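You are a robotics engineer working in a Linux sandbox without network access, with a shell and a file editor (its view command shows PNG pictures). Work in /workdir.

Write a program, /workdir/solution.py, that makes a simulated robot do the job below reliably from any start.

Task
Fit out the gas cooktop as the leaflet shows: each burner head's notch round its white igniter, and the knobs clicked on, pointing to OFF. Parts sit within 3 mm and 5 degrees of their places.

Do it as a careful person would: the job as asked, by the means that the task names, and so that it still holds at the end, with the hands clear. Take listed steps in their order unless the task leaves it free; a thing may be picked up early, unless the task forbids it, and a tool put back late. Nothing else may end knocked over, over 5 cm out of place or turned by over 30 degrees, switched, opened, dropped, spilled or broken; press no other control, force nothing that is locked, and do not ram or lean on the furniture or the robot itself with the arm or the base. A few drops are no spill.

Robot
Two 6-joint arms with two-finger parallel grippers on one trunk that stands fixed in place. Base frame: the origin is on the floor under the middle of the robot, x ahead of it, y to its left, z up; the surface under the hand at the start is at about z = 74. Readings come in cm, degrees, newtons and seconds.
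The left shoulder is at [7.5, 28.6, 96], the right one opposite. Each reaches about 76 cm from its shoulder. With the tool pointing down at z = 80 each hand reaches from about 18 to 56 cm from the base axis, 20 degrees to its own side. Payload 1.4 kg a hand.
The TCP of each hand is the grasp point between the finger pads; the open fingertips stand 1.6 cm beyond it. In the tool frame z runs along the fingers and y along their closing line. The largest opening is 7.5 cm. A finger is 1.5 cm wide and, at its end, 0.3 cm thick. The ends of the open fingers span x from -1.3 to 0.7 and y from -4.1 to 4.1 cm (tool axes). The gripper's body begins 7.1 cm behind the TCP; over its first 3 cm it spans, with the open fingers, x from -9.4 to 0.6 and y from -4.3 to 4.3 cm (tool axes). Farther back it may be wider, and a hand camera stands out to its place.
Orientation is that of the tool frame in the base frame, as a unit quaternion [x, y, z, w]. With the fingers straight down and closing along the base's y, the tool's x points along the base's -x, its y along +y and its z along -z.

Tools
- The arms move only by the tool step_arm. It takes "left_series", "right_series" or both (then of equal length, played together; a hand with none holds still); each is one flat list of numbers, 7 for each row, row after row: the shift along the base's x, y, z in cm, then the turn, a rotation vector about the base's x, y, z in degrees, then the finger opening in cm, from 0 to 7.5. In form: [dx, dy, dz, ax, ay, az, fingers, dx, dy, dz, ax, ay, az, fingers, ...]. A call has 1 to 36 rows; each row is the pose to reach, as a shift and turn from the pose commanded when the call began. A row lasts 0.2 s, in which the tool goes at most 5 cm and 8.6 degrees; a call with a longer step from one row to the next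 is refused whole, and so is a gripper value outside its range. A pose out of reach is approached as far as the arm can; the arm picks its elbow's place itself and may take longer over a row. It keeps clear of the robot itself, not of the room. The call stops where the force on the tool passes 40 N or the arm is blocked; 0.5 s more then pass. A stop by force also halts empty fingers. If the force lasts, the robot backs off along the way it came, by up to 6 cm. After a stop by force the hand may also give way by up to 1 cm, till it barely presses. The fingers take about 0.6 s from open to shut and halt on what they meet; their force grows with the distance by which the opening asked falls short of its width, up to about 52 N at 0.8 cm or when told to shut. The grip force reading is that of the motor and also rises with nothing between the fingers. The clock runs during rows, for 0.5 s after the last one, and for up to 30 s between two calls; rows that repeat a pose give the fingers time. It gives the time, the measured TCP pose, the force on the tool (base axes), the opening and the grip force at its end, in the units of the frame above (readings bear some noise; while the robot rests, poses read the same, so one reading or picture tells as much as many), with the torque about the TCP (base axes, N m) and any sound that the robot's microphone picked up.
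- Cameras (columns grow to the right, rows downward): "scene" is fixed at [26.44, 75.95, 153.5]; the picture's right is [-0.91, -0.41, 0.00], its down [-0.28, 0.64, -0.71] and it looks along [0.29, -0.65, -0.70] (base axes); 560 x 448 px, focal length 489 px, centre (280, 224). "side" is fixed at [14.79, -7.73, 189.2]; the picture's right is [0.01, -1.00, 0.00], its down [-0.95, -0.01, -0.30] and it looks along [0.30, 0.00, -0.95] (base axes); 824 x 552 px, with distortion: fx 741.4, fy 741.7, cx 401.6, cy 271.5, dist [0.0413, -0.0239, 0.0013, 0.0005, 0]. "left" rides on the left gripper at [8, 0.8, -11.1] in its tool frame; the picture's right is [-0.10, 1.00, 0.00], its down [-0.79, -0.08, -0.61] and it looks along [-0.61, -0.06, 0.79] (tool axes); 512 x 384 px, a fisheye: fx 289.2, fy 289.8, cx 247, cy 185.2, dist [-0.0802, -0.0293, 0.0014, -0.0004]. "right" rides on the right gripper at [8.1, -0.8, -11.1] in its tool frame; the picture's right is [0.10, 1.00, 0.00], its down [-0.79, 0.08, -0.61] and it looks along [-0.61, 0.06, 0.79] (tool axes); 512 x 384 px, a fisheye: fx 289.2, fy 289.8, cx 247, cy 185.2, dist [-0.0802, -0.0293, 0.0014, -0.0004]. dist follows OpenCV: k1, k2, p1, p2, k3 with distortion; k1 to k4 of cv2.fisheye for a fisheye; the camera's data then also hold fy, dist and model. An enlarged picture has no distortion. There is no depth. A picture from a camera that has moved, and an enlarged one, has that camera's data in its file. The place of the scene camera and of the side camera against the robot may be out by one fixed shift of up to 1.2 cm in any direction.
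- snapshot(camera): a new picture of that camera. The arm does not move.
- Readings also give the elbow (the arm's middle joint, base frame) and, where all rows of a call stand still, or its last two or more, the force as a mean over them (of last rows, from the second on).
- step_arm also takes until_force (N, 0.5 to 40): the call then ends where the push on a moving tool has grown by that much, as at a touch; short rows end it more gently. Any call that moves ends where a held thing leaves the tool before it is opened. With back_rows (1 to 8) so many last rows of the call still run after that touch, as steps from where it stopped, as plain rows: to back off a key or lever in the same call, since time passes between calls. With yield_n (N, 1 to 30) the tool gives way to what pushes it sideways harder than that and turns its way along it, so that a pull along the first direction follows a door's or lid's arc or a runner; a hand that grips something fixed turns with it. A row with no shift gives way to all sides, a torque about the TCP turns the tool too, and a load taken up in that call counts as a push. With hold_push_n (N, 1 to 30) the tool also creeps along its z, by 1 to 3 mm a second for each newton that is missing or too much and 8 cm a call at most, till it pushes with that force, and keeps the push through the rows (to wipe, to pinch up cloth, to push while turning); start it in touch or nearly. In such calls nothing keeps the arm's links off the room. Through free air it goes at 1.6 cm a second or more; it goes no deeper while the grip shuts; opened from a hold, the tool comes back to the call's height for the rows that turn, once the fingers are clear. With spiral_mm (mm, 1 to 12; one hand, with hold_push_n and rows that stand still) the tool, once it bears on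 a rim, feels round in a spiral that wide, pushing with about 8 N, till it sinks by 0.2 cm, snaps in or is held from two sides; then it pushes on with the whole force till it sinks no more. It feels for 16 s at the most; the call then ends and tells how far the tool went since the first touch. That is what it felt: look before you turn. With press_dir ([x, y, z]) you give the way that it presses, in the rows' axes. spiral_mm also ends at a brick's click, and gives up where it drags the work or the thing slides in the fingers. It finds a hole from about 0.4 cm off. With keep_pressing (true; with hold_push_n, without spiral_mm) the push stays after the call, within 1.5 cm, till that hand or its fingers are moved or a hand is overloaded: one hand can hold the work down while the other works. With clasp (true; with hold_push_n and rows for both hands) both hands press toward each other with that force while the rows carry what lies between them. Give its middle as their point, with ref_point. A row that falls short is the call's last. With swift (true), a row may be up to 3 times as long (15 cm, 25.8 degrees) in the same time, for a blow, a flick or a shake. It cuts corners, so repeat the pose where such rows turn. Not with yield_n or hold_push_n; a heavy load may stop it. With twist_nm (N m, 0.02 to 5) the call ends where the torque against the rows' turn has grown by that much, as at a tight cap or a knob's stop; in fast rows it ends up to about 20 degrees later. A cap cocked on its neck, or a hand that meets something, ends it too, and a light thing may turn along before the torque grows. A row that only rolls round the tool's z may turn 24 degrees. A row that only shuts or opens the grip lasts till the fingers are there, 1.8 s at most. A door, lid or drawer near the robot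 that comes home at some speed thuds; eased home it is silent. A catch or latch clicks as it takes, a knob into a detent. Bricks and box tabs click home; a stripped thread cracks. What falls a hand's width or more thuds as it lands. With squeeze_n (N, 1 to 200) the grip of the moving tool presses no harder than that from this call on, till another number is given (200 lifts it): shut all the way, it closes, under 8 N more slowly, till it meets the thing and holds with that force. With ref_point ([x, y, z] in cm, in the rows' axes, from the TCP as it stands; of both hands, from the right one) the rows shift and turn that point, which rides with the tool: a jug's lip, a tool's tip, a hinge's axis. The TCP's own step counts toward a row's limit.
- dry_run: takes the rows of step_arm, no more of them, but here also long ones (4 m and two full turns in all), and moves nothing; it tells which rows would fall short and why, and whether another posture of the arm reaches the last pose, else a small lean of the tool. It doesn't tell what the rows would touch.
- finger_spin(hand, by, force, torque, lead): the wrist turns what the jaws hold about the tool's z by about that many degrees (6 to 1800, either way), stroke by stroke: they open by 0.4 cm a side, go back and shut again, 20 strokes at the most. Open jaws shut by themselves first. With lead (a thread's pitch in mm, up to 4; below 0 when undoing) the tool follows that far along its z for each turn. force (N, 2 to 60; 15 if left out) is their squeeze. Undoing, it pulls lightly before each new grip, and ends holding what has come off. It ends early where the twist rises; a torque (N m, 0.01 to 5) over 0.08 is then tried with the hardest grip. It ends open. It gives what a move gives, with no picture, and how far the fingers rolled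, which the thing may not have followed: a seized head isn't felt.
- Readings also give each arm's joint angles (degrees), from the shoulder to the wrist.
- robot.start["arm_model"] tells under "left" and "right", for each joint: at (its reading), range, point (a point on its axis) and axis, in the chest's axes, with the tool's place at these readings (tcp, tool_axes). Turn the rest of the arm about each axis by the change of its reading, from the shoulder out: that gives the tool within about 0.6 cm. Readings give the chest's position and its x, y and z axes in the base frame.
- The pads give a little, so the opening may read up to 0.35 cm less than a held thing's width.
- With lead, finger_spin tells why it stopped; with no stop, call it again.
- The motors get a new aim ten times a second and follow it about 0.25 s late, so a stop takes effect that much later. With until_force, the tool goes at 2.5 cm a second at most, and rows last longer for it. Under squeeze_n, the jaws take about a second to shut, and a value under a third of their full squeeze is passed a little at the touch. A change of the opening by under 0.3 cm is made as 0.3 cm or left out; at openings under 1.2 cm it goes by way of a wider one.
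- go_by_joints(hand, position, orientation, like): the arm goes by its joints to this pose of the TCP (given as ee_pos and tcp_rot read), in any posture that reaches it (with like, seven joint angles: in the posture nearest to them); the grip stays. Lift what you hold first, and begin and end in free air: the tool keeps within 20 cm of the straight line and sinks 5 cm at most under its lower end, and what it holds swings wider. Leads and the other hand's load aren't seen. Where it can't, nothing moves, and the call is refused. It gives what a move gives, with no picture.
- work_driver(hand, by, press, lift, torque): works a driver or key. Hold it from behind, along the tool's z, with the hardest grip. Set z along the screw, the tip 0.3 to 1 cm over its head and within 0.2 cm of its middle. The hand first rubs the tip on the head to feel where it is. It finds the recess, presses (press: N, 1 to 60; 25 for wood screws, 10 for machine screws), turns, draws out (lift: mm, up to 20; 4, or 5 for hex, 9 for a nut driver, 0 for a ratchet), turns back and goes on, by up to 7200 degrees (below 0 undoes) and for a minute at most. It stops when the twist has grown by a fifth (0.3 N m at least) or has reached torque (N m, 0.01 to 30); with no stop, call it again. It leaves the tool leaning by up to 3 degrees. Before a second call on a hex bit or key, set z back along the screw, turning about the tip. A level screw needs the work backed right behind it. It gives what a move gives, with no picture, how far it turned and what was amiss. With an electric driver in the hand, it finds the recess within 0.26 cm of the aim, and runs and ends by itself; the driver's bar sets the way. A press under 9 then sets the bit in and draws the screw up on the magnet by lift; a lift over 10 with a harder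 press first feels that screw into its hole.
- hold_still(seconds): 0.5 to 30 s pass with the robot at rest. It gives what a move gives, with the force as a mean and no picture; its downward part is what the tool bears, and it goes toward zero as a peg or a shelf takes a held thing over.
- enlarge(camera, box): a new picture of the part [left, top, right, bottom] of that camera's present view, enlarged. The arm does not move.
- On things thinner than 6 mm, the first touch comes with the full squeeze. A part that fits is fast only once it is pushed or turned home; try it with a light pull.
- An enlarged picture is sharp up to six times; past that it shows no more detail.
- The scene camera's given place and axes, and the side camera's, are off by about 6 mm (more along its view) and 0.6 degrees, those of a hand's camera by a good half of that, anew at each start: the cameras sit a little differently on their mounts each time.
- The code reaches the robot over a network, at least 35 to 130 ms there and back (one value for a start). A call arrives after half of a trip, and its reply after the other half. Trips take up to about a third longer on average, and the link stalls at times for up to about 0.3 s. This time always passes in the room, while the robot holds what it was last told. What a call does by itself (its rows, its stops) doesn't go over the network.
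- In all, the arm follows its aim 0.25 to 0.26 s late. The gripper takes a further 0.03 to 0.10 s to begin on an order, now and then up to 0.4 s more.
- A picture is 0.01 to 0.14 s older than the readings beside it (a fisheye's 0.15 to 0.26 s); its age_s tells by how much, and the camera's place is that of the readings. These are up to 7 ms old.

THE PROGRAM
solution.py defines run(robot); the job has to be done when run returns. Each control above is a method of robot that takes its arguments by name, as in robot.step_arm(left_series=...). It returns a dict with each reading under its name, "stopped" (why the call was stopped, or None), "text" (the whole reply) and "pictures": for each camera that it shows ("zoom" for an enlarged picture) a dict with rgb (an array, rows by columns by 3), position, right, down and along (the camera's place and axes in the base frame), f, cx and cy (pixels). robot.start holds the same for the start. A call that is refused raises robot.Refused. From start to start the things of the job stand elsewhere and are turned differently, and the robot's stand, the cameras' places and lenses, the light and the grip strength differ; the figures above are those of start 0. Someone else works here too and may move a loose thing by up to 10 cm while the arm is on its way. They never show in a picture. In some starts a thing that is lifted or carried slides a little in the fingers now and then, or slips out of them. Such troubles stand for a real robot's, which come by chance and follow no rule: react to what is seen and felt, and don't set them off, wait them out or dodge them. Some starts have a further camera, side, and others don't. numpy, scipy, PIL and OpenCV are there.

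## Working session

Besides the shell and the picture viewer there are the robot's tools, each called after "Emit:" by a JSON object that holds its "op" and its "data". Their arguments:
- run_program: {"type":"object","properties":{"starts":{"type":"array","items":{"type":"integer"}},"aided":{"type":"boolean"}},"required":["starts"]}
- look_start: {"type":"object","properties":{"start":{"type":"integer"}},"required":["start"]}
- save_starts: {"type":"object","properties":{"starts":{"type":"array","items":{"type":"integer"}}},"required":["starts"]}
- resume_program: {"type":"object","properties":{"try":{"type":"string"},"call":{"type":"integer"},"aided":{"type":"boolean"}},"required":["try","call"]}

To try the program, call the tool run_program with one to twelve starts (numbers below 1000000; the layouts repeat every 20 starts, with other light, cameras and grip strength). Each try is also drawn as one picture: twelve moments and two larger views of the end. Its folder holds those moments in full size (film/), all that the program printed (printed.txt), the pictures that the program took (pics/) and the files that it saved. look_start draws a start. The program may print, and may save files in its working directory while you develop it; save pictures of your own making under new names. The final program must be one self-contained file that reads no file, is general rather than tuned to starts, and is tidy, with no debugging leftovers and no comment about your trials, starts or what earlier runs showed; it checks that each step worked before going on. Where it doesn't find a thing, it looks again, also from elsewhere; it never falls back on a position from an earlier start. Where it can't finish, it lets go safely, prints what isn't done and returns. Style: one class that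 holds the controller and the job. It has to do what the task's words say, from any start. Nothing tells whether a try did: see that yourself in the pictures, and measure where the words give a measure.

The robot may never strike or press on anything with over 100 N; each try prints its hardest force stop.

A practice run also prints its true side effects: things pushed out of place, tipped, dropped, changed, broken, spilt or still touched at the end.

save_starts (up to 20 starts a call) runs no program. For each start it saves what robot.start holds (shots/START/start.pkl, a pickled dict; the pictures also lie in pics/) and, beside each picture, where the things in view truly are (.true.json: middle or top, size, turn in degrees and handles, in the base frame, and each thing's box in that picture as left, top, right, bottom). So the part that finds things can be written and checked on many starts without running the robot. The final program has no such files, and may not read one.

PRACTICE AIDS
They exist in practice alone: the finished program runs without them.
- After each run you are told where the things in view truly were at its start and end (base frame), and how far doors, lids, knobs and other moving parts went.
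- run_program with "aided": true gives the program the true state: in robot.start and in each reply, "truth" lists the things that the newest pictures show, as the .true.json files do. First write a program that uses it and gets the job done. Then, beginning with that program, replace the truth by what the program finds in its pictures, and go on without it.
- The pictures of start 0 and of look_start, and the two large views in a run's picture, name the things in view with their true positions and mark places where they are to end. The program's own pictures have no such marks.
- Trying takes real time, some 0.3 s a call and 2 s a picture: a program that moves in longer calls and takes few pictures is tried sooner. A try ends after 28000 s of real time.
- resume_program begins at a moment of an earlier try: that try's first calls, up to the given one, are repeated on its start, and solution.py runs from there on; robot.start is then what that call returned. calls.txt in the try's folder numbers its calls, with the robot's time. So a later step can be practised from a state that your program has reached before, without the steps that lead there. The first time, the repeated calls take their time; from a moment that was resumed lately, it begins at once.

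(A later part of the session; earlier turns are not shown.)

```bash
cd /workdir; cat src/d_vision.py src/e_models.py
```

```text
# ---------------------------------------------------------------------------------------------
# Fitting shapes to pictures
# ---------------------------------------------------------------------------------------------

def camera_frame(picture):
    axes = np.column_stack([picture["right"], picture["down"], picture["along"]])
    return pose(picture["position"], Rotation.from_matrix(axes).as_matrix())


def make_view(picture, frame, screens=()):
    """Prepare an undistorted picture for fitting; screens are (shape, pose) pairs in the way."""
    rgb = np.asarray(picture["rgb"])
    return SimpleNamespace(rgb=rgb, frame=frame, f=picture["f"], size=np.array(rgb.shape[1::-1]),
                           centre=np.array([picture["cx"], picture["cy"]]) - 0.5,
                           screens=list(screens), cache={})


def gradients(view):
    """Colour gradients, in units of the weakest edge worth trusting."""
    if "gradients" not in view.cache:
        tone = view.rgb.astype(np.float32)
        level = cv2.GaussianBlur(tone.mean(2), (0, 0), 6)[..., None] + 20
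        tone = cv2.GaussianBlur(tone, (0, 0), 0.8)
        gx, gy = (cv2.Sobel(tone, cv2.CV_32F, *order, scale=1 / 8) / level
                  for order in ((1, 0), (0, 1)))
        grain = np.percentile(np.sqrt((gx * gx + gy * gy).sum(2))[::3, ::3], 40)
        floor = np.float32(max(0.02, 3.5 * grain))
        view.cache["gradients"] = gx / floor, gy / floor
    return view.cache["gradients"]


def project(view, points):
    local = apply(inverse(view.frame), points)
    return local[..., :2] / np.maximum(local[..., 2:], 1e-3) * view.f + view.centre


def sight_lines(view, pixels):
    flat = (np.asarray(pixels, float) - view.centre) / view.f
    rays = np.concatenate([flat, np.ones_like(flat[..., :1])], -1) @ view.frame[:3, :3].T
    return rays / norm(rays)[..., None]


def along_sight(view, point, height):
    """Where the line of sight through a point reaches a height."""
    eye = view.frame[:3, 3]
    return eye + (point - eye) * (height - eye[2]) / (point[2] - eye[2])


def screened(view, points):
    """Tell for each point whether one of the view's screens hides it."""
    result = np.zeros(len(points), bool)
    for shape, frame in view.screens:
        back = inverse(frame)
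        result |= hidden(shape, apply(back, points), apply(back, view.frame[:3, 3]))
    return result


def visible_edges(view, shape, frame, spacing=5.0, border=3):
    """Points and tangents (in the shape's frame) of the edges that the view should show."""
    eye = apply(inverse(frame), view.frame[:3, 3])
    points, tangents = edge_samples(shape, eye, 1 / view.f, spacing)
    placed = apply(frame, points)
    pixels = project(view, placed)
    keep = np.all((pixels > border) & (pixels < view.size - 1 - border), 1)
    keep &= (placed - view.frame[:3, 3]) @ view.frame[:3, 2] > 3
    keep[keep] = ~hidden(shape, points[keep], eye)
    keep[keep] = ~screened(view, placed[keep])
    return points[keep], tangents[keep]


def edge_pixels(view, frame, points, tangents):
    """Picture positions and unit normals of edge samples."""
    pixels = project(view, apply(frame, points))
    along = project(view, apply(frame, points + 0.01 * tangents)) - pixels
    return pixels, along[:, ::-1] * [1, -1] / np.maximum(norm(along), 1e-9)[:, None]


def edge_rates(view, frame, points, normals):
    """How fast edge samples move along their normals as the shape shifts and turns (in rad)."""
    to_camera = inverse(view.frame) @ frame
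    local = apply(to_camera, points)
    slope = np.c_[normals, -np.sum(normals * local[:, :2], 1) / local[:, 2]]
    slope = slope * view.f / local[:, 2:] @ to_camera[:3, :3]
    return np.c_[slope, np.cross(points, slope)]


def edges_along(view, pixels, normals, span):
    """Rightly oriented edges at each pixel within `span` along each normal.

    Gives their exact offsets and how clear they are (0 to 1; 0 where there is none).
    """
    offsets = np.arange(-span - 1, span + 2.0)
    grid = (pixels[:, None] + normals[:, None] * offsets[:, None]).astype(np.float32)
    gx, gy = (cv2.remap(part, grid, None, cv2.INTER_LINEAR) for part in gradients(view))
    nx, ny = normals[:, None, :1], normals[:, None, 1:]
    strength = norm(gx * nx + gy * ny) - 1.2 * norm(gy * nx - gx * ny)
    before, here, after = strength[:, :-2], strength[:, 1:-1], strength[:, 2:]
    clarity = np.where((here >= before) & (here > after) & (here > 0.3), here / (abs(here) + 1), 0)
    bend = np.minimum(before + after - 2 * here, -1e-6)
    return offsets[1:-1] + np.clip(0.5 * (before - after) / bend, -0.5, 0.5), clarity


def nearest_edges(view, pixels, normals, reach):
    """Offset along each normal to the likeliest edge, and how clear that edge is."""
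    offsets, clarity = edges_along(view, pixels, normals, int(np.ceil(2.5 * reach)))
    pick = np.arange(len(pixels)), np.argmax(clarity * np.exp(-0.5 * (offsets / reach) ** 2), 1)
    return offsets[pick], clarity[pick]


def edge_support(view, shape, frame, spacing=5.0):
    """For each edge sample that should show, how well the picture bears it out (0 to 1)."""
    points, tangents = visible_edges(view, shape, frame, spacing)
    if len(points) == 0:
        return np.zeros(0)
    offset, clarity = nearest_edges(view, *edge_pixels(view, frame, points, tangents), 1.0)
    return np.minimum(1.5 * clarity, 1) * np.exp(-0.5 * (offset / 0.9) ** 2)


def deviation(prior, frame):
    away = inverse(prior) @ frame
    return np.r_[away[:3, 3], np.radians(turn_of(away[:3, :3]))]


def stiffness_of(doubt):
    return 1 / np.r_[doubt[:3], np.radians(doubt[3:])] ** 2


def stepped(frame, step):
    return frame @ pose(step[:3], turn(np.degrees(step[3:])))


def refine(view, shape, start, prior, doubt, reaches=(4, 2.5, 1.5, 1.0)):
    """Fit a shape's pose to the nearest edges of a view.

    The fit begins at `start` and is held near `prior` by `doubt`: the expected errors along
    (cm) and about (degrees) the shape's own axes.
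    """
    frame, stiffness = start, stiffness_of(doubt)
    for reach in reaches:
        points, tangents = visible_edges(view, shape, frame)
        for _ in range(3 if len(points) else 0):
            pixels, normals = edge_pixels(view, frame, points, tangents)
            offset, clarity = nearest_edges(view, pixels, normals, reach)
            rates = edge_rates(view, frame, points, normals)
            weight = (clarity / (1 + (offset / (0.6 * reach)) ** 2) / reach) ** 2
            frame = stepped(frame, np.linalg.solve(
                np.diag(stiffness) + rates.T @ (rates * weight[:, None]),
                rates.T @ (weight * offset) - stiffness * deviation(prior, frame)))
    support = edge_support(view, shape, frame)
    return SimpleNamespace(pose=frame, score=support.sum() / max(len(support), 25),
                           count=support.sum())


def settle(view, shape, start, prior, doubt, reach):
    """Search at random, ever more narrowly, among poses that move the edges by some `reach` pixels."""
    points, tangents = visible_edges(view, shape, start, 8.0)
    if len(points) < 8:
        return start
    pixels, normals = edge_pixels(view, start, points, tangents)
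    rates, stiffness = edge_rates(view, start, points, normals), stiffness_of(doubt)
    span = int(3 * reach)
    support = np.minimum(1.5 * edges_along(view, pixels, normals, span)[1], 1)
    support = np.pad(support, ((0, 0), (1, 1)))
    rows = np.arange(len(points)) * support.shape[1] + span + 1.5
    random, steps, away = np.random.default_rng(0), np.zeros((1, 6)), deviation(prior, start)
    for size, keep in zip(reach * np.array([1, 0.6, 0.35, 0.2]), (40, 20, 10, 1)):
        slack = max(size / 3.5, 1)
        near = np.max([np.roll(support, by, 1) * np.exp(-0.5 * (by / slack) ** 2)
                       for by in range(-int(2 * slack), int(2 * slack) + 1)], 0).ravel()
        scatter = np.linalg.inv(4 * rates.T @ rates / len(points) / size ** 2 + np.diag(stiffness))
        draws = random.normal(size=(1500, 6)) @ np.linalg.cholesky(scatter).T
        steps = np.vstack([steps, draws + steps[random.integers(len(steps), size=len(draws))]])
        scores = near[(np.clip(steps @ rates.T, -span - 1, span + 1) + rows).astype(int)].mean(1)
        steps = steps[np.argsort(0.002 * (away + steps) ** 2 @ stiffness - scores)[:keep]]
    return stepped(start, steps[0])


def merit(fit):
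    """Rewards a fit for the edges that it explains and charges it for those that are missing."""
    return fit.count * (1 - 0.5 / max(fit.score, 0.01))


def orientation_field(view, shrink):
    """Edge directions in a reduced picture, as doubled-angle vectors; clear edges all count alike."""
    if "edges" not in view.cache:
        gx, gy = gradients(view)
        xx, yy, xy = (gx * gx).sum(2), (gy * gy).sum(2), (gx * gy).sum(2)
        angle, strength = np.arctan2(2 * xy, xx - yy) / 2, np.sqrt(xx + yy)
        across = np.dstack([np.cos(angle), np.sin(angle)])
        grid = np.dstack(np.meshgrid(*map(np.arange, view.size))).astype(np.float32)
        flanks = [cv2.remap(strength, grid + side * across, None, cv2.INTER_LINEAR) for side in (1, -1)]
        crest = strength >= np.maximum(*flanks)
        view.cache["edges"] = np.dstack([xx - yy, 2 * xy]) * (crest / (xx + yy + 1.5))[..., None]
    if shrink not in view.cache:
        field = cv2.GaussianBlur(view.cache["edges"], (0, 0), 0.8 * shrink) * 2.5 * shrink
        field = field[shrink // 2::shrink, shrink // 2::shrink]
        view.cache[shrink] = field / np.maximum(norm(field), 1)[..., None]
    return view.cache[shrink]


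def slide_match(view, pixels, normals, reach, shrink, peaks=1):
    """Slide edge samples over the picture by up to `reach` pixels; give the best (score, shift)."""
    span = int(reach / shrink) + 1
    field = orientation_field(view, shrink)
    cells = np.round((pixels - shrink // 2) / shrink).astype(int)
    keep = np.all((cells > -span) & (cells < np.array(field.shape[1::-1]) + span), 1)
    if keep.sum() < 12:
        return []
    cells, normals = cells[keep] + 2 * span, normals[keep]
    low, high = cells.min(0), cells.max(0) + 1
    template = np.zeros((*(high - low)[::-1], 2), np.float32)
    template[cells[:, 1] - low[1], cells[:, 0] - low[0]] = np.c_[
        normals[:, 0] ** 2 - normals[:, 1] ** 2, 2 * normals.prod(1)]
    field = cv2.copyMakeBorder(field, *[2 * span] * 4, cv2.BORDER_CONSTANT)
    window = field[low[1] - span:high[1] + span, low[0] - span:high[0] + span]
    scores = cv2.matchTemplate(window, template, cv2.TM_CCORR) * keep.mean() / np.sum(template ** 2)
    found = []
    for _ in range(peaks):
        _, score, _, place = cv2.minMaxLoc(scores)
        cv2.circle(scores, place, 5, -1.0, -1)
        found.append((score, (np.array(place) - span) * shrink))
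    return found


def find(view, shape, guess, doubt, tries=40):
    """Fit a shape that may lie well off the guess: by some 2.5 times the doubt.

    Outlines of varied distance and orientation are slid over the view, and the best are followed up.
    """
    doubt, eye = np.asarray(doubt, float), view.frame[:3, 3]
    sight = apply(guess, shape.middle) - eye
    reach = 2.5 * doubt[:3].max() * view.f / min(norm(sight), 40) + 6
    reach = min(reach, 0.35 * view.size.min())
    shrink = int(np.clip(reach / 20, 2, 5))
    points, tangents = visible_edges(view, shape, guess, 2.0 * shrink, -reach / 2)
    draws = np.random.default_rng(0).normal(size=(tries if len(points) else 0, 6)) * doubt
    matches = []
    for draw in draws * np.linspace(0, 1, len(draws))[:, None] ** 0.3 * 1.3:
        frame = guess @ pose(draw[:3], turn(draw[3:]))
        pixels, normals = edge_pixels(view, frame, points, tangents)
        middle = pixels.mean(0)
        for score, shift in slide_match(view, pixels, normals, reach, shrink):
            rotation = swing(*sight_lines(view, [middle, middle + shift]))
            matches.append((score, pose(eye - rotation @ eye, rotation) @ frame))
    starts, outlines = [], []
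    for _, frame in sorted(matches, key=lambda match: -match[0]):
        outline = project(view, apply(frame, points))
        if len(starts) < 7 and all(norm(outline - other).mean() > 2 * shrink for other in outlines):
            starts.append(frame)
            outlines.append(outline)
    fits = []
    for start in starts[:2] + [guess] + starts[2:]:
        start = settle(view, shape, start, guess, doubt, 3 * shrink)
        fits.append(refine(view, shape, start, guess, doubt))
        fits.sort(key=lambda fit: -fit.score)
        if len(fits) > 1 and fits[1].score > max(0.6, fits[0].score - 0.01):
            return fits[0]
    start = settle(view, shape, fits[0].pose, guess, doubt, 4 * shrink)
    return max(fits[0], refine(view, shape, start, guess, doubt), key=lambda fit: fit.score)


def plan_view(view, centre, half_size, scale):
    """Redraw a picture as seen straight down from its camera, at `scale` pixels per cm."""
    eye = view.frame[:3, 3]
    size = int(2 * half_size * scale)
    picture = {"rgb": np.zeros((size, size, 3)), "f": scale * (eye[2] - centre[2]),
               "cx": size / 2 - scale * (centre[0] - eye[0]),
               "cy": size / 2 + scale * (centre[1] - eye[1])}
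    plan = make_view(picture, pose(eye, np.diag([1.0, -1.0, -1.0])))
    rays = sight_lines(plan, np.dstack(np.meshgrid(np.arange(size), np.arange(size))))
    grid = project(view, eye + 100 * rays).astype(np.float32)
    plan.rgb = cv2.remap(view.rgb, grid, None, cv2.INTER_LINEAR, borderMode=cv2.BORDER_REPLICATE)
    return plan


def scan(plan, shape, frame, reach, peaks):
    """The likeliest (score, pose) of a shape within `reach` cm, sideways, of a pose."""
    points, tangents = visible_edges(plan, shape, frame, 3.0, -plan.size[0])
    scale = plan.f / (plan.frame[2, 3] - apply(frame, shape.middle)[2])
    matches = slide_match(plan, *edge_pixels(plan, frame, points, tangents), reach * scale, 2, peaks)
    return [(score, shifted(frame, np.r_[shift * [1, -1] / scale, 0])) for score, shift in matches]


def best_yaw(view, shape, frame):
    """Turn a round shape to where its straight edges show best; give that pose and the evidence."""
    along = shape.lines[:, 1] - shape.lines[:, 0]
    index, share = spread(norm(along), 0.1, 2)
    points, tangents = shape.lines[index, 0] + along[index] * share[:, None], along[index]
    yaws = np.arange(0, 360, 2.0)
    rotations = Rotation.from_rotvec(yaws[:, None] * UP, degrees=True).as_matrix()
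    eyes = np.repeat(apply(inverse(frame), view.frame[:3, 3]) @ rotations, len(points), 0)
    shown = ~hidden(shape, np.tile(points, (len(yaws), 1)), eyes)
    points, tangents = ((vectors @ rotations.transpose(0, 2, 1)).reshape(-1, 3)
                        for vectors in (points, tangents))
    shown &= ~screened(view, apply(frame, points))
    reach = max(1.2, 0.05 * view.f / norm(frame[:3, 3] - view.frame[:3, 3]))
    offset, clarity = nearest_edges(view, *edge_pixels(view, frame, points, tangents), reach)
    support = np.minimum(1.5 * clarity, 1) * np.exp(-0.5 * (offset / reach) ** 2)
    evidence = np.sum(((support - 0.3) * shown).reshape(len(yaws), -1), 1)
    yaw = yaws[np.argmax(evidence)]
    rival = evidence[np.abs(wrap(yaws - yaw)) > 30].max()
    return frame @ level_pose((0, 0, 0), yaw), evidence.max() - max(rival, 0)


# ---------------------------------------------------------------------------------------------
# The cooktop, its parts and its surroundings
#
# The cooktop's frame lies on its plate, between the burners, with x to the back and y to the
# left. A part's frame lies at the middle of its foot and is parallel to the cooktop's when the
# part is in place. Obstacles are upright blocks: rows of x, y, half length, half width, corner
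# radius and top.
# ---------------------------------------------------------------------------------------------

TABLE = 74.0
PLATE = 3.6
BURNERS = {"large": (10.0, 0.0), "small": (-10.0, 0.6)}    # y, and by how much its radii are less
STEMS = [(-12.35, 4.5), (-12.35, -4.5)]
FEET = list(itertools.product((7.4, -7.4), repeat=2))


def make_kind(name, shape, width, height, grips, blocks=None, yaws=None):
    """A kind of part.

    grips: (x, y, fingertip height, cost) of the places where the fingers take it.
    yaws: the turns in which it fits its seat; any turn will do if left out.
    """
    return SimpleNamespace(name=name, shape=shape, width=width, height=height, grips=grips,
                           yaws=yaws, is_round=blocks is None,
                           blocks=np.array(blocks or [(0, 0, 0, 0, width / 2, height)], float))


def head_kind(size):
    less = BURNERS[size][1]
    rim, boss, root, half = 2.8 - less, 2.0 - less, 2.2 - less, 0.45
    mouth = np.sqrt(rim ** 2 - half ** 2)
    notch = [(-mouth, half), (-root, half), (-root, -half), (-mouth, -half)]
    lines = [((*a, z), (*b, z)) for a, b in zip(notch, notch[1:]) for z in (1, 2)]
    lines += [((*corner, 1), (*corner, 2)) for corner in notch]
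    profile = [(0, 0), (0.77, 0), (0.91, 0.14), (0.91, 1), (rim - 0.04, 1), (rim, 1.04),
               (rim, 1.95), (rim - 0.05, 2), (boss, 2), (boss, 2.35), (boss - 0.15, 2.5), (0, 2.5)]
    shape = make_shape([(0, 0, profile)], lines=lines, notch=(root, half))
    return make_kind(size + " burner head", shape, 2 * rim, 2.5, [(0, 0, 0.7, 0)], yaws=[0])


def ring_kind(size):
    rim, bore = np.array([2.7, 2.065]) - BURNERS[size][1]
    profile = [(bore, 0.1), (bore + 0.1, 0), (rim, 0), (rim, 1.25), (rim - 0.05, 1.3),
               (bore + 0.1, 1.3), (bore, 1.2), (bore, 0.1)]
    return make_kind(size + " flame ring", make_shape([(0, 0, profile)]), 2 * rim, 1.3,
                     [(0, 0, 0.3, 0)])


def cap_kind(size):
    rim, plug = np.array([2.85, 2.01]) - BURNERS[size][1]
    profile = [(0, 0), (plug - 0.15, 0), (plug, 0.15), (plug, 0.6), (rim - 0.05, 0.6), (rim, 0.65),
               (rim, 1.2), (rim - 0.2, 1.4), (0, 1.4)]
    return make_kind(size + " burner cap", make_shape([(0, 0, profile)]), 2 * rim, 1.4,
                     [(0, 0, 0.4, 0)])


def knob_kind():
    profile = [(0, 0), (1.8, 0), (1.8, 1.25), (1.67, 1.39), (1.7, 1.45), (1.7, 2.2), (1.5, 2.4),
               (0, 2.4)]
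    pointer = [(0.09, 0.145, 2.42), (1.52, 0.145, 2.42), (1.52, -0.145, 2.42), (0.09, -0.145, 2.42)]
    shape = make_shape([(0, 0, profile)], lines=polygon_edges(pointer))
    grips = [(0, 0, 0.35, 0), (0, 0, 1.3, 2), (0, 0, 1.7, 6)]
    return make_kind("control knob", shape, 3.6, 2.4, grips, yaws=[0])


def grate_kind():
    quarter = [((7.03, -7.77, 1.0), (7.77, 7.77, 1.81)), ((7.03, -0.314, 1.81), (7.77, 0.314, 5.69)),
               ((1.84, -0.314, 4.81), (7.77, 0.314, 5.69))]
    boxes = [np.array(box) @ np.round(turn(UP * yaw)) for box in quarter for yaw in range(0, 360, 90)]
    feet = [(x, y, [(0, 0), (0.3, 0), (0.39, 0.1), (0.39, 1.0)]) for x, y in FEET]
    shape = make_shape(feet, [box_corners(*box) for box in boxes],
                       [edge for box in boxes for edge in box_edges(*box)])
    grips = [(-2.4, 0, 4.55, 0), (-4.6, 0, 4.55, 1.5), (-6.9, 0, 4.3, 4),
             (-4.2, 7.4, 0.65, 9), (-4.2, -7.4, 0.65, 9)]
    blocks = [(0, 0, 7.8, 7.8, 0, 1.8), (0, 0, 7.8, 0.3, 0, 5.8), (0, 0, 0.3, 7.8, 0, 5.8)]
    return make_kind("burner grate", shape, 0.63, 5.8, grips, blocks, [0, 90, 180, 270])


def cooktop_kind(with_plate):
    """The cooktop; its plate's rounded border helps to find it but would blur a close fit."""
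    lathes, lines, blocks = [], [], [(-3, 0, 12.05, 19.95, 0, 0.2)]
    cup = [(0.95, 0), (0.95, 0.36), (0.735, 0.36), (0.55, 0.18), (0.55, 0)]
    for y, less in BURNERS.values():
        lathes += [(0, y, [(4 - less, 0.02), (1.99 - less, 0.02), (1.99 - less, 1.05),
                           (1.95 - less, 1.09), (1.17, 1.09), (0.97, 0.89), (0.97, 0.02)]),
                   (less - 2.6, y, [(0.247, 0.02), (0.247, 1.89), (0.14, 2), (0, 2)])]
        lathes += [(x, y + aside, cup) for x, aside in FEET]
        blocks += [(0, y, 0, 0, 2 - less, 1.1), (less - 2.6, y, 0, 0, 0.25, 2)]
    for x, y in STEMS:
        lathes.append((x, y, [(0.36, 0), (0.36, 1.38), (0, 1.38)]))
        lines.append(((x + 0.24, y - 0.26, 1.38), (x + 0.24, y + 0.26, 1.38)))
        lines += polygon_edges([(-10.22, y + 0.43, 0), (-9.47, y, 0), (-10.22, y - 0.43, 0)])
        blocks.append((x, y, 0, 0, 0.4, 1.4))
    if with_plate:
        lines += polygon_edges([(-15.05, 19.95, 0), (9.05, 19.95, 0), (9.05, -19.95, 0),
                                (-15.05, -19.95, 0)])
    return make_kind("cooktop", make_shape(lathes, lines=lines), 40, 2, [], blocks)


def strip_kind():
    box = (-1.8, -7, 0), (1.8, 7, 1.1)
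    lines = box_edges(*box)
    for y in (4.2, -4.2):
        lines += polygon_edges(list(0.98 * RING + [0, y, 1.1]))
    return make_kind("wooden strip", make_shape(solids=[box_corners(*box)], lines=lines), 14, 1.1,
                     [], [(0, 0, 1.8, 7, 0, 1.1)], [0, 180])


def leaflet_kind():
    """The leaflet with the borders of its panels; it leans back from its frame's y axis."""
    slope = turn([0, 30, 0])
    lines = polygon_edges([(0, 21.2, 0), (0, 21.2, 30), (0, -21.2, 30), (0, -21.2, 0)])
    lines += [((0, y, 0.8), (0, y, 27)) for y in np.linspace(-20.25, 20.25, 5)]
    lines += [((0, -20.25, z), (0, 20.25, z)) for z in (0.8, 13.9, 27)]
    steps = [(up * slope[0, 2] + 6, 0, 6, 21.2, 0, (up + 3) * slope[2, 2]) for up in range(0, 30, 3)]
    return make_kind("leaflet", make_shape(lines=np.array(lines) @ slope.T), 42.4, 26, [], steps)


COOKTOP, COOKTOP_OUTLINE = cooktop_kind(False), cooktop_kind(True)
COOKTOP_BODY = make_shape(solids=[box_corners((-15, -19.9, -0.5), (9, 19.9, -0.15))])
STRIP, LEAFLET, KNOB, GRATE = strip_kind(), leaflet_kind(), knob_kind(), grate_kind()
HEADS, RINGS, CAPS = ({size: make(size) for size in BURNERS}
                      for make in (head_kind, ring_kind, cap_kind))
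ROUND_KINDS = [*HEADS.values(), *RINGS.values(), *CAPS.values(), KNOB]
```

```bash
cd /workdir; cat src/f_kin.py; sed -n 1,330p src/g_job.py
```

```text
# ---------------------------------------------------------------------------------------------
# The arms: reach, bulk and grasps
# ---------------------------------------------------------------------------------------------

SIDES = {"left": 1, "right": -1}
WIDEST = 7.5
HEADINGS = np.arange(0, 360, 10)
TURNS = np.array([level_pose((0, 0, 0), heading) for heading in HEADINGS])
TILTS = np.arange(0, 66, 5)
# Sections of a finger: tool z, its back's x, and its inner and outer face beyond half the opening.
FINGER = np.array([(1.6, -0.79, -0.02, 0.29), (-1.0, -2.88, 0.07, 0.76), (-3.5, -5.24, 0.25, 1.8),
                   (-7.1, -8.6, 0.4, 3.0)])
FINGER_FRONT = 0.62
PALM = (-9.4, -4.8, -20), (1.2, 4.8, -7.1)
HAND_CAMERA = (6.5, -2.2, -14), (9.6, 2.2, -10.9)
CHASSIS = np.array([(3, 0, 10.5, 40, 0, 90, 0)], float)


def shoulder(hand):
    return np.array([6.0, 30.0 * SIDES[hand], 96.0])


def tool_pose(position, heading, tilt):
    """The fingers close level and lean from straight down by `tilt`, toward `heading`."""
    return pose(position, turn(UP * heading) @ turn([0, 180 - tilt, 0]))


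def joint_room(hand, frames):
    """The least distance of any joint from its limit, in degrees; a cm of reach counts as 5."""
    upper, fore, link = 26.4, 25.224, 7.4
    axes = frames[..., :3, :3]
    wrist = frames[..., :3, 3] - axes @ [4.4, 0, 16.63] - shoulder(hand)
    radius = norm(wrist[..., :2])
    outward = wrist * [1, 1, 0] / radius[..., None]
    along = axes[..., 2]
    side = np.arcsin(np.clip(np.cross(outward, along)[..., 2], -1, 1))
    pitch = np.arctan2(-along[..., 2], np.sum(along * outward, -1))
    out, up = radius - 2 - link * np.cos(pitch), wrist[..., 2] + link * np.sin(pitch)
    span = np.hypot(out, up)
    bend = np.arccos(np.clip((span ** 2 - upper ** 2 - fore ** 2) / (2 * upper * fore), -1, 1))
    lean = np.arctan2(out, up) - np.arctan2(fore * np.sin(bend), upper + fore * np.cos(bend))
    unrolled = -np.sin(pitch)[..., None] * outward - np.cos(pitch)[..., None] * UP
    roll = np.arctan2(np.sum(np.cross(unrolled, axes[..., 0]) * along, -1),
                      np.sum(unrolled * axes[..., 0], -1))
    side, pitch, bend, lean, roll = np.degrees([side, pitch, bend, lean, roll])
    return np.min([5 * (upper + fore - span), 3 * (radius - 10), 161 - bend, 103 - abs(lean - 15),
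                   88 - abs(pitch - lean - bend + 76.24), 88 - abs(side), 118 - abs(roll)], axis=0)


def finger_points(opening):
    """Points all over both fingers, in the tool's frame."""
    points = []
    for z in (1.6, 0.8, 0, -1, -2.2, -3.5, -5.2, -7.1):
        back, inner, outer = (np.interp(-z, -FINGER[:, 0], column) for column in FINGER.T[1:])
        points += [(x, side * (opening / 2 + y), z) for side in (1, -1) for y in (inner, outer)
                   for x in np.linspace(back, FINGER_FRONT, int(2 - back / 1.7))]
    return np.array(points)


def bulk_points():
    """Points on the gripper's body and camera, in the tool's frame."""
    (back, right, _), (front, left, z) = PALM
    face = itertools.product(np.linspace(back, front, 4), np.linspace(right, left, 4), [z])
    return np.vstack([list(face), box_corners(*PALM), box_corners(*HAND_CAMERA)])


def gripper_shape(opening):
    """The gripper as its own camera sees it: the fingers' edges, and what hides the work."""
    lines, solids = [], [box_corners(*PALM)]
    for side in (1, -1):
        def corner(x, y, z):
            return x, side * (opening / 2 + y), z
        back = [corner(x, inner, z) for z, x, inner, _ in FINGER]
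        crest = [corner(FINGER_FRONT, outer, z) for z, _, _, outer in FINGER]
        tip, heel = corner(FINGER_FRONT, -0.04, 1.6), corner(FINGER_FRONT, 0.2, -3)
        outline = [*back[2::-1], tip, *crest[:2], corner(FINGER_FRONT, 1.58, -3)]
        lines += [*zip(outline, outline[1:]), (tip, heel)]
        flank = [corner(x, inner + 0.3, z) for z, x, inner, _ in FINGER]
        front = [corner(FINGER_FRONT, inner, z) for z, _, inner, _ in FINGER]
        solids += [np.array([part[i:i + 2] for part in (back, crest, flank, front)]).reshape(-1, 3)
                   for i in range(3)]
    return make_shape(lines=lines), make_shape(solids=solids)


def outline_points(kind):
    """Points on the underside of a part, in its own frame."""
    if kind.is_round:
        return RING * kind.width / 2
    edge = np.linspace(*kind.shape.corners[[0, -1], 0], 9)
    return np.array([(x, y, 0) for x in edge for y in edge])


def blocks_of(thing):
    """A thing's obstacle blocks in the base frame, each with its yaw as a last column."""
    blocks = np.c_[thing.kind.blocks, np.full(len(thing.kind.blocks), yaw_of(thing.pose))]
    if lean_of(thing.pose) > 8:
        points = apply(thing.pose, thing.kind.shape.points)
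        middle = apply(thing.pose, thing.kind.shape.middle)[:2]
        return np.array([[*middle, 0, 0, norm(points[:, :2] - middle).max(), points[:, 2].max(), 0]])
    blocks[:, :2] = apply(thing.pose, blocks[:, :3] * [1, 1, 0])[:, :2]
    blocks[:, 5] += thing.pose[2, 3]
    return blocks


def gaps(points, blocks):
    """How far each point is beside and above each block."""
    x, y, half_x, half_y, radius, top, yaw = blocks.T
    dx, dy = points[..., :1] - x, points[..., 1:2] - y
    cos, sin = np.cos(np.radians(yaw)), np.sin(np.radians(yaw))
    beside = np.hypot(np.maximum(abs(dx * cos + dy * sin) - half_x, 0),
                      np.maximum(abs(dy * cos - dx * sin) - half_y, 0)) - radius
    return np.maximum(beside, 0), points[..., 2:] - top


def spread_over(frames, points):
    """The points as carried by each of several frames."""
    return points @ np.swapaxes(frames[..., :3, :3], -1, -2) + frames[..., None, :3, 3]


def clearance(frames, opening, blocks):
    """The room that the gripper has in each pose.

    The fingertips' height is set by sight, so a little room under them is worth a lot.
    """
    room = []
    for points, worth, loss in ((finger_points(opening), 5, 0), (bulk_points(), 1, 0.5)):
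        beside, above = gaps(spread_over(frames, points), blocks)
        room.append(np.hypot(beside, worth * np.maximum(above, 0)).min((-1, -2)) - loss)
    return np.minimum(*room)


def opening_for(kind):
    return float(np.clip(kind.width + 1.7, 2.8, WIDEST))


def pad_of(tilt):
    """The point between the fingertips that goes to the grip, in the tool's frame."""
    return np.interp(tilt, [0, 30], [-0.08, 0.42]), 0, 1.6


def grasps_of(kind):
    """Tool poses in the part's frame by grip, heading and tilt, and what speaks against each."""
    frames = np.zeros((len(kind.grips), len(HEADINGS), len(TILTS), 4, 4))
    costs = np.zeros(frames.shape[:3])
    for i, (x, y, height, cost) in enumerate(kind.grips):
        for j, tilt in enumerate(TILTS):
            tool = tool_pose((0, 0, 0), 0, tilt)
            pad, lowest = apply(tool, [pad_of(tilt), (FINGER_FRONT, 0, 1.6)])
            frames[i, :, j] = TURNS @ shifted(tool, [x - pad[0], y, height - lowest[2]])
            costs[i, :, j] = cost + ((tilt - 15) / 25) ** 2
    if not kind.is_round:
        costs[:, HEADINGS % 90 != 0] = costs[:, :, TILTS < 20] = np.inf
    return frames, costs


def grasps_across(kind, frame):
    """Grasps with level jaws across the widest rim of a round part that lies any way up."""
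    _, _, radius, z = kind.shape.circles.T
    waist = apply(frame, UP * z[radius > radius.max() - 0.01].mean())
    tools = []
    for heading, tilt in itertools.product(range(0, 360, 5), range(-40, 56, 5)):
        tool = tool_pose((0, 0, 0), heading, tilt)
        if abs(tool[:3, 1] @ frame[:3, 2]) < 0.06:
            tool = shifted(tool, waist - apply(tool, (0, 0, 1.1)))
            tips = apply(tool, finger_points(0))[:, 2].min()
            tools.append(shifted(tool, UP * max(0, height_span(kind.shape, frame)[0] + 0.25 - tips)))
    return inverse(frame) @ np.array(tools)


def postures(kind, fallen):
    """The orientations in which to look for a thing that stands upright or may have fallen."""
    if not kind.is_round:
        return [turn(UP * yaw) for yaw in range(0, kind.yaws[1], 6)]
    leaning = [turn(UP * yaw) @ turn([0, lean, 0])
               for lean in (18, 35, 62, 90, 120, 155) for yaw in range(0, 360, 24)]
    return [np.eye(3), *([turn([0, 180, 0]), *leaning] if fallen else [])]


def matched(kind, goal, frame):
    """The goal, turned as the part is if its turn does not matter."""
    return goal if kind.yaws else goal @ level_pose((0, 0, 0), yaw_of(inverse(goal) @ frame))


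def misfit(kind, frame, goal):
    """The farthest that any point of a part's outline is from where it should be."""
    points = outline_points(kind)
    return norm(apply(frame, points) - apply(goal, points)).max()


def line_between(start, goal, step=3.0, angle=6.0):
    """Poses that lead straight from one pose to another; the first is left out."""
    shift, rotation = goal[:3, 3] - start[:3, 3], turn_of(goal[:3, :3] @ start[:3, :3].T)
    count = int(max(norm(shift) / step, norm(rotation) / angle)) + 1
    return [blend(start, goal, share) for share in np.arange(1, count + 1) / count]


def arc_between(hand, start, goal):
    """Poses that swing round the arm's base from one pose to another; the first is left out."""
    base, ends, rests = shoulder(hand) * [1, 1, 0], [], []
    for frame in (start, goal):
        x, y, z = frame[:3, 3] - base
        bearing = np.degrees(np.arctan2(y, x))
        heading = bearing + wrap(np.degrees(np.arctan2(-frame[0, 1], frame[1, 1])) - bearing)
        ends.append(np.array([np.hypot(x, y), z, bearing, heading]))
        rests.append(turn(-UP * heading) @ frame[:3, :3])
    change, nod = ends[1] - ends[0], turn_of(rests[1] @ rests[0].T)
    length = norm([*change[:2], np.radians(change[2]) * max(ends[0][0], ends[1][0])])
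    count = int(max(length / 3, np.hypot(change[3], norm(nod)) / 6)) + 1
    frames = []
    for share in np.arange(1, count + 1) / count:
        radius, z, bearing, heading = ends[0] + change * share
        frames.append(pose(base + turn(UP * bearing) @ [radius, 0, z],
                           turn(UP * heading) @ turn(nod * share) @ rests[0]))
    return frames


def lens_pixels(lens, local):
    """Where points, given in a camera's frame, show in its own (distorted) picture."""
    off_axis = np.arctan2(norm(local[:, :2]), local[:, 2])
    k1, k2 = lens.get("dist", (0, 0))[:2]
    radius = np.minimum(off_axis, 1.2)
    radius = radius if lens.get("model") == "fisheye" else np.tan(np.minimum(radius, 0.9))
    radius = radius * (1 + k1 * radius ** 2 + k2 * radius ** 4) * lens["f"]
    return local[:, :2] * (radius / (norm(local[:, :2]) + 1e-9))[:, None] + [lens["cx"], lens["cy"]]


# ---------------------------------------------------------------------------------------------
# The robot and its job
# ---------------------------------------------------------------------------------------------

# Doubts: the errors to expect along (cm) and about (degrees) a shape's axes.
ROUGH = np.array([1.0, 1.0, 1.0, 3.0, 3.0, 3.0])
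FINE = np.array([0.3, 0.3, 0.3, 1.5, 1.5, 1.5])
CLOSE = np.array([0.25, 0.25, 0.25, 0.3, 0.3, 0.3])
IN_GRIP = np.array([0.25, 0.25, 0.25, 5.0, 5.0, 3.0])
FALLEN = np.array([1.2, 1.2, 1.2, 8.0, 8.0, 8.0])
ON_TABLE = np.array([0.4, 0.4, 0.1, 1.0, 1.0, 2.0])

TILES = [(x, y, TABLE) for x in (32, 54, 76) for y in range(-55, 56, 22)]
FREE_SPOTS = [(x, y, TABLE) for x in range(28, 57, 4) for y in range(-42, 43, 6)]
TABLE_BLOCK = np.array([(0, 0, 200, 200, 0, TABLE, 0)], float)
TRAVEL_ROOM = 2.5


class CooktopJob:
    """Drives the two arms, one at a time, and fits out the cooktop.

    Steps raise RuntimeError when they find that they did not work; `fill` then recovers and
    plans afresh from what the cameras show.
    """

    def __init__(self, robot):
        self.robot = robot
        self.reading = robot.start
        self.lenses = robot.start["pictures"]
        self.room_cameras = [name for name in ("side", "scene") if name in self.lenses]
        self.mounts = {hand: inverse(self.read_pose(hand)) @ camera_frame(self.lenses[hand])
                       for hand in SIDES}
        self.camera_fixes = {name: np.eye(4) for name in self.lenses}
        self.registered = set()
        self.arm_error = {hand: np.eye(4) for hand in SIDES}
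        self.known_errors = {hand: [] for hand in SIDES}
        self.opening = {hand: WIDEST for hand in SIDES}
        self.parked = set()
        self.held = None
        self.sounds = []
        self.troubles = (RuntimeError, robot.Refused)

        self.cooktop, self.leaflet, self.strip = map(self.new_thing, (COOKTOP, LEAFLET, STRIP))
        self.seats = []
        for kinds, height, depth in ((HEADS, 0.07, 1.0), (RINGS, 2.07, 0.5), (CAPS, 2.77, 0.6),
                                     (dict.fromkeys(BURNERS, GRATE), 0.0, 0.36)):
            for size, (y, _) in BURNERS.items():
                below = self.seats[-2] if len(self.seats) >= 2 else None
                self.add_seat(kinds[size], f"the {size} burner", (0, y, height), depth, below)
        for size, (x, y) in zip(BURNERS, STEMS):
            self.add_seat(KNOB, f"the {size} burner's stem", (x, y, 0.1), 1.3, None)
        self.parts = [self.new_thing(seat.kind) for seat in self.seats]

    @staticmethod
    def new_thing(kind):
        return SimpleNamespace(kind=kind, pose=None, seat=None, lost=False, fallen=False,
                               set_downs=0, failed_grasps=[])

    def add_seat(self, kind, place, position, depth, below):
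        """A part engages with its seat over the last `depth` cm, and needs the seat `below` filled."""
        self.seats.append(SimpleNamespace(kind=kind, place=place, offset=pose(position),
                                          depth=depth, below=below))

    # ----- Moving ---------------------------------------------------------------------------

    def read_pose(self, hand):
        rotation = Rotation.from_quat(self.reading[hand + "_tcp_rot"]).as_matrix()
        return pose(self.reading[hand + "_ee_pos"], rotation)

    def tool(self, hand):
        """Where the tool truly is: its reading, corrected by what the camera last measured."""
        read, error = self.read_pose(hand), self.arm_error[hand]
        return pose(read[:3, 3] + error[:3, 3], error[:3, :3] @ read[:3, :3])

    @staticmethod
    def as_read(frames, error):
        """What an arm with this error reads when its tool is truly in the given poses."""
        result = np.array(frames)
        result[..., :3, 3] -= error[:3, 3]
        result[..., :3, :3] = error[:3, :3].T @ result[..., :3, :3]
        return result

    def error_near(self, hand, frame):
        known = self.known_errors[hand] or [(frame, np.eye(4))]
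        return min(known, key=lambda entry: pose_distance(entry[0], frame))[1]

    def correct_arm(self, hand, seen, actual):
        """Take note that the hand's camera saw at `seen` what actually is at `actual`."""
        tool, read = actual @ inverse(seen) @ self.tool(hand), self.read_pose(hand)
        error = pose(tool[:3, 3] - read[:3, 3], tool[:3, :3] @ read[:3, :3].T)
        others = [entry for entry in self.known_errors[hand] if pose_distance(entry[0], tool) > 10]
        self.arm_error[hand], self.known_errors[hand] = error, others + [(tool, error)]

    def play(self, hand, frames, **options):
        """Run through poses, given as the arm reads them, and come to rest on the last."""
        self.parked.discard(hand)
        origin = self.read_pose(hand)
        for first in range(0, len(frames), 24):
            batch = frames[first:first + 24]
            rows = [[*(frame[:3, 3] - origin[:3, 3]), *turn_of(frame[:3, :3] @ origin[:3, :3].T),
                     self.opening[hand]] for frame in batch + batch[-1:]]
            self.reading = self.robot.step_arm(**{hand + "_series": np.ravel(rows).tolist()},
                                               **options)
            self.sounds.append(str(self.reading.get("heard")))
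            if self.reading["stopped"]:
                raise RuntimeError(f"the {hand} arm was stopped: {self.reading['stopped']}")
            origin = batch[-1]

    def go(self, hand, goal, **options):
        target = self.as_read(goal, self.arm_error[hand])
        self.play(hand, line_between(self.read_pose(hand), target), **options)

    def nudge(self, hand, shift, **options):
        self.go(hand, shifted(self.tool(hand), shift), **options)

    def come_down(self, hand, goal):
        """Come down on a nearby pose after a small detour that is the same each time.

        The joints' friction and play then repeat, so that small corrections take full effect.
        """
        target = self.as_read(goal, self.arm_error[hand])
        inward = (shoulder(hand) - target[:3, 3]) * [1, 1, 0]
        inward /= norm(inward)
        above = shifted(target, 1.2 * UP)
        aside = pose(above[:3, 3] + 0.7 * inward + 0.7 * np.cross(UP, inward),
                     turn(-2 * UP) @ above[:3, :3])
        self.play(hand, [*line_between(self.read_pose(hand), aside), aside, above, above,
                         blend(above, target, 0.6), target])

    def set_opening(self, hand, opening):
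        if opening != self.opening[hand]:
            self.opening[hand] = opening
            self.play(hand, [self.read_pose(hand)])

    def obstacles(self, leave_out=()):
        things = [self.cooktop, self.leaflet, self.strip, *self.parts]
        blocks = [blocks_of(thing) for thing in things
                  if thing.pose is not None and all(thing is not other for other in leave_out)]
        return np.vstack([CHASSIS, *blocks, TABLE_BLOCK])

    def route(self, hand, goal, error):
        """The lowest short way to above a pose: a level swing, drawn in at its ends if need be.

        Gives the poses of the swing and the height above the goal at which the tool is still clear.
        """
        start, blocks = self.tool(hand), self.obstacles([self.held])
        body = np.vstack([finger_points(self.reading[hand + "_gripper_width"]), bulk_points()])
        if self.held:
            body = np.vstack([body, apply(inverse(self.held.grasp), outline_points(self.held.kind))])
        best = None
        for pulls in itertools.product((0, 9, 18), repeat=2):
            inward = [(shoulder(hand) - end[:3, 3]) * [1, 1, 0] for end in (start, goal)]
            stops = [start, *(shifted(end, way * pull / norm(way))
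                              for end, way, pull in zip((start, goal), inward, pulls) if pull), goal]
            frames = np.array([start] + [frame for a, b in zip(stops, stops[1:])
                                         for frame in arc_between(hand, a, b)])
            beside, above = gaps(spread_over(frames, body), blocks)
            lift = np.where(beside < 2.0, TRAVEL_ROOM - above, -np.inf).max((1, 2))
            floor = frames[:, 2, 3] + lift
            frames[:, 2, 3] = np.maximum(frames[:, 2, 3], floor.max())
            room = joint_room(hand, self.as_read(frames[1:], error)).min()
            cost = floor.max() + 0.3 * len(frames) + 3 * max(0, 2 - room)
            if best is None or cost < best[0]:
                best = cost, list(frames), max(lift[-1], 0)
        return best[1:]

    def travel(self, hand, goal):
        """Go to a pose, or to as low above it as is safe without looking."""
        error = self.error_near(hand, goal)
        frames, hover = self.route(hand, goal, error)
        for _ in range(3):
            if frames[0][2, 3] > self.tool(hand)[2, 3] + 0.5:
                self.go(hand, frames[0])
        errors = [self.arm_error[hand], error]
        self.play(hand, [blend(*(self.as_read(frame, each) for each in errors), index / (len(frames) - 1))
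                         for index, frame in enumerate(frames)][1:])
        self.arm_error[hand] = error
        for _ in range(2):
            if pose_distance(self.tool(hand), shifted(goal, UP * hover)) > 0.9:
                self.go(hand, shifted(goal, UP * hover))
        if pose_distance(self.tool(hand), shifted(goal, UP * hover)) > 2.5:
            raise RuntimeError(f"the {hand} arm does not get there")

    def park(self, hand):
        if hand not in self.parked:
            side = SIDES[hand]
            self.travel(hand, tool_pose((14, 58 * side, 97), 70 * side, 0))
            self.parked.add(hand)

    def take_turn(self, hand):
        """Make room for one arm to work."""
        self.park("left" if hand == "right" else "right")

    # ----- Looking --------------------------------------------------------------------------

    def camera_correction(self, camera):
        """The motion that takes a camera's reported frame to its true one."""
        if camera in SIDES:
            return self.tool(camera) @ self.camera_fixes[camera] @ inverse(self.read_pose(camera))
        return self.camera_fixes[camera]

    def camera_pose(self, camera):
        reported = (self.read_pose(camera) @ self.mounts[camera] if camera in SIDES
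                    else camera_frame(self.lenses[camera]))
        return self.camera_correction(camera) @ reported

    def pixels_of(self, camera, points):
        return lens_pixels(self.lenses[camera], apply(inverse(self.camera_pose(camera)), points))

    def in_view(self, camera, point):
        pixel = self.pixels_of(camera, [point])[0]
        return bool(np.all((pixel > 0) & (pixel < self.lenses[camera]["rgb"].shape[1::-1])))

    def photograph(self, camera, points=None, subject=None):
        """An enlarged view of some points, or else of all that lies round a hand's fingers.

        Whatever may hide the subject is noted in the view.
        """
        lens = self.lenses[camera]
        size = np.array(lens["rgb"].shape[1::-1])
        if points is None:
            middle, half = np.array([lens["cx"], lens["cy"] - 30]), np.array([150, 150])
        else:
            pixels = np.clip(self.pixels_of(camera, points), 0, size)
            middle = (pixels.min(0) + pixels.max(0)) / 2
            half = np.ptp(pixels, axis=0) / 2
            half = np.minimum(np.maximum(half.max() if camera in SIDES else half, size / 12),
                              size.min() / 2 if camera in SIDES else size / 2)
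        middle = np.clip(middle, half, size - half)
        box = np.r_[middle - half, middle + half].tolist()
        picture = self.robot.enlarge(camera=camera, box=box)["pictures"]["zoom"]
        frame = self.camera_correction(camera) @ camera_frame(picture)
        return make_view(picture, frame, self.screens(camera, subject))

    def screens(self, camera, subject):
        """The shapes that may come between a camera and its subject."""
        screens = []
        if camera in SIDES:
            gripper = gripper_shape(self.reading[camera + "_gripper_width"])[1]
            screens.append((gripper, self.tool(camera)))
        if self.cooktop.pose is not None and subject is not self.cooktop:
            screens.append((COOKTOP_BODY, self.cooktop.pose))
        for part in self.parts:
            if part is self.held and part is not subject:
                screens.append((part.kind.shape, self.held_pose()))
            elif part is not subject and part.pose is not None and self.over_cooktop(part.pose):
                screens.append((part.kind.shape, part.pose))
        return screens

    def over_cooktop(self, frame):
        return gaps(frame[:3, 3], blocks_of(self.cooktop)[:1])[0].min() == 0

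    def held_pose(self):
        return self.tool(self.held.hand) @ inverse(self.held.grasp)

    def calibrate_camera(self, hand):
        """Measure where a hand's camera sits by its view of the fingers against the table."""
        for heading in (0, 25, -25):
            self.travel(hand, tool_pose((26, 36 * SIDES[hand], 91), heading * SIDES[hand], 0))
            fingers = gripper_shape(self.reading[hand + "_gripper_width"])[0]
            tool = self.tool(hand)
            view = self.photograph(hand, apply(tool, box_corners((-1, -5, -1.5), (1, 5, 3))))
            view.screens = []
            fit = find(view, fingers, tool, [0.4, 0.4, 0.4, 0.3, 0.3, 0.3])
            if fit.score > 0.55:
                self.camera_fixes[hand] = inverse(fit.pose) @ tool
                return

    def register(self, camera):
        """Find the cooktop from afar, and correct the camera's place by it."""
        centre = (58, 0, TABLE + PLATE)
        shape = COOKTOP_OUTLINE.shape
        guess = self.cooktop.pose
        if guess is None:
            plan = plan_view(self.photograph(camera, square(centre, 40)), centre, 42, 7)
            leads = [lead for yaw in range(-24, 25, 4)
                     for lead in scan(plan, shape, level_pose(centre, yaw), 22, 1)]
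            if not leads:
                return False
            guess = max(leads, key=lambda lead: lead[0])[1]
        view = self.photograph(camera, around(shape, guess, 4), self.cooktop)
        doubt = [1.8, 1.8, 1.8, *([3, 3, 3] if camera in SIDES else [0.7, 0.7, 1.5])]
        fit = find(view, shape, guess, doubt, 120 if camera in SIDES else 40)
        if fit.score < 0.45:
            return False
        if self.cooktop.pose is None:
            self.cooktop.pose = level_pose((*fit.pose[:2, 3], TABLE + PLATE), yaw_of(fit.pose))
        if camera in SIDES:
            self.correct_arm(camera, fit.pose, self.cooktop.pose)
        else:
            self.camera_fixes[camera] = (self.cooktop.pose @ inverse(fit.pose)
                                         @ self.camera_fixes[camera])
        self.registered.add(camera)
        return True

    def locate_leaflet(self, camera):
        guess = self.cooktop.pose @ pose((13, 0, -PLATE))
        view = self.photograph(camera, around(LEAFLET.shape, guess, 5))
        fit = find(view, LEAFLET.shape, guess, [2.5, 2, 0.1, 0.3, 0.5, 5], 80)
        if fit.score > 0.45 and fit.count > 100:
            self.leaflet.pose = fit.pose

    @staticmethod
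    def fit_part(view, kind, guess, doubt, tries):
        """Fit a part; a notch or pointer is sought all round it."""
        doubt = doubt * [1, 1, 1, 1, 1, 1 if kind.yaws else 0.001]
        fit = find(view, kind.shape, guess, doubt, tries)
        fit.turn_seen = kind.yaws != [0]
        if not fit.turn_seen and fit.score > 0.3:
            frame, evidence = best_yaw(view, kind.shape, fit.pose)
            if evidence > 4:
                prior = guess @ level_pose((0, 0, 0), yaw_of(inverse(guess) @ frame))
                fit = refine(view, kind.shape, frame, prior, doubt, (2.5, 1.5, 1.0))
                fit.turn_seen = True
        return fit

    def grounded(self, view, kind, frame, fallen):
        """Slide a fitted pose along the line of sight till the thing rests on table or plate."""
        if lean_of(frame) < 6 or not fallen:
            middle = apply(frame, kind.shape.middle)
            frame = level_pose(middle, yaw_of(frame)) @ pose(-kind.shape.middle)
        foot, middle = height_span(kind.shape, frame)[0], apply(frame, kind.shape.middle)
        ground = TABLE + PLATE * (fallen and self.over_cooktop(frame))
        if fallen and foot > ground + 1:
            return frame
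        return shifted(frame, along_sight(view, middle, middle[2] + ground - foot) - middle)

    def examine(self, camera, thing, guess):
```

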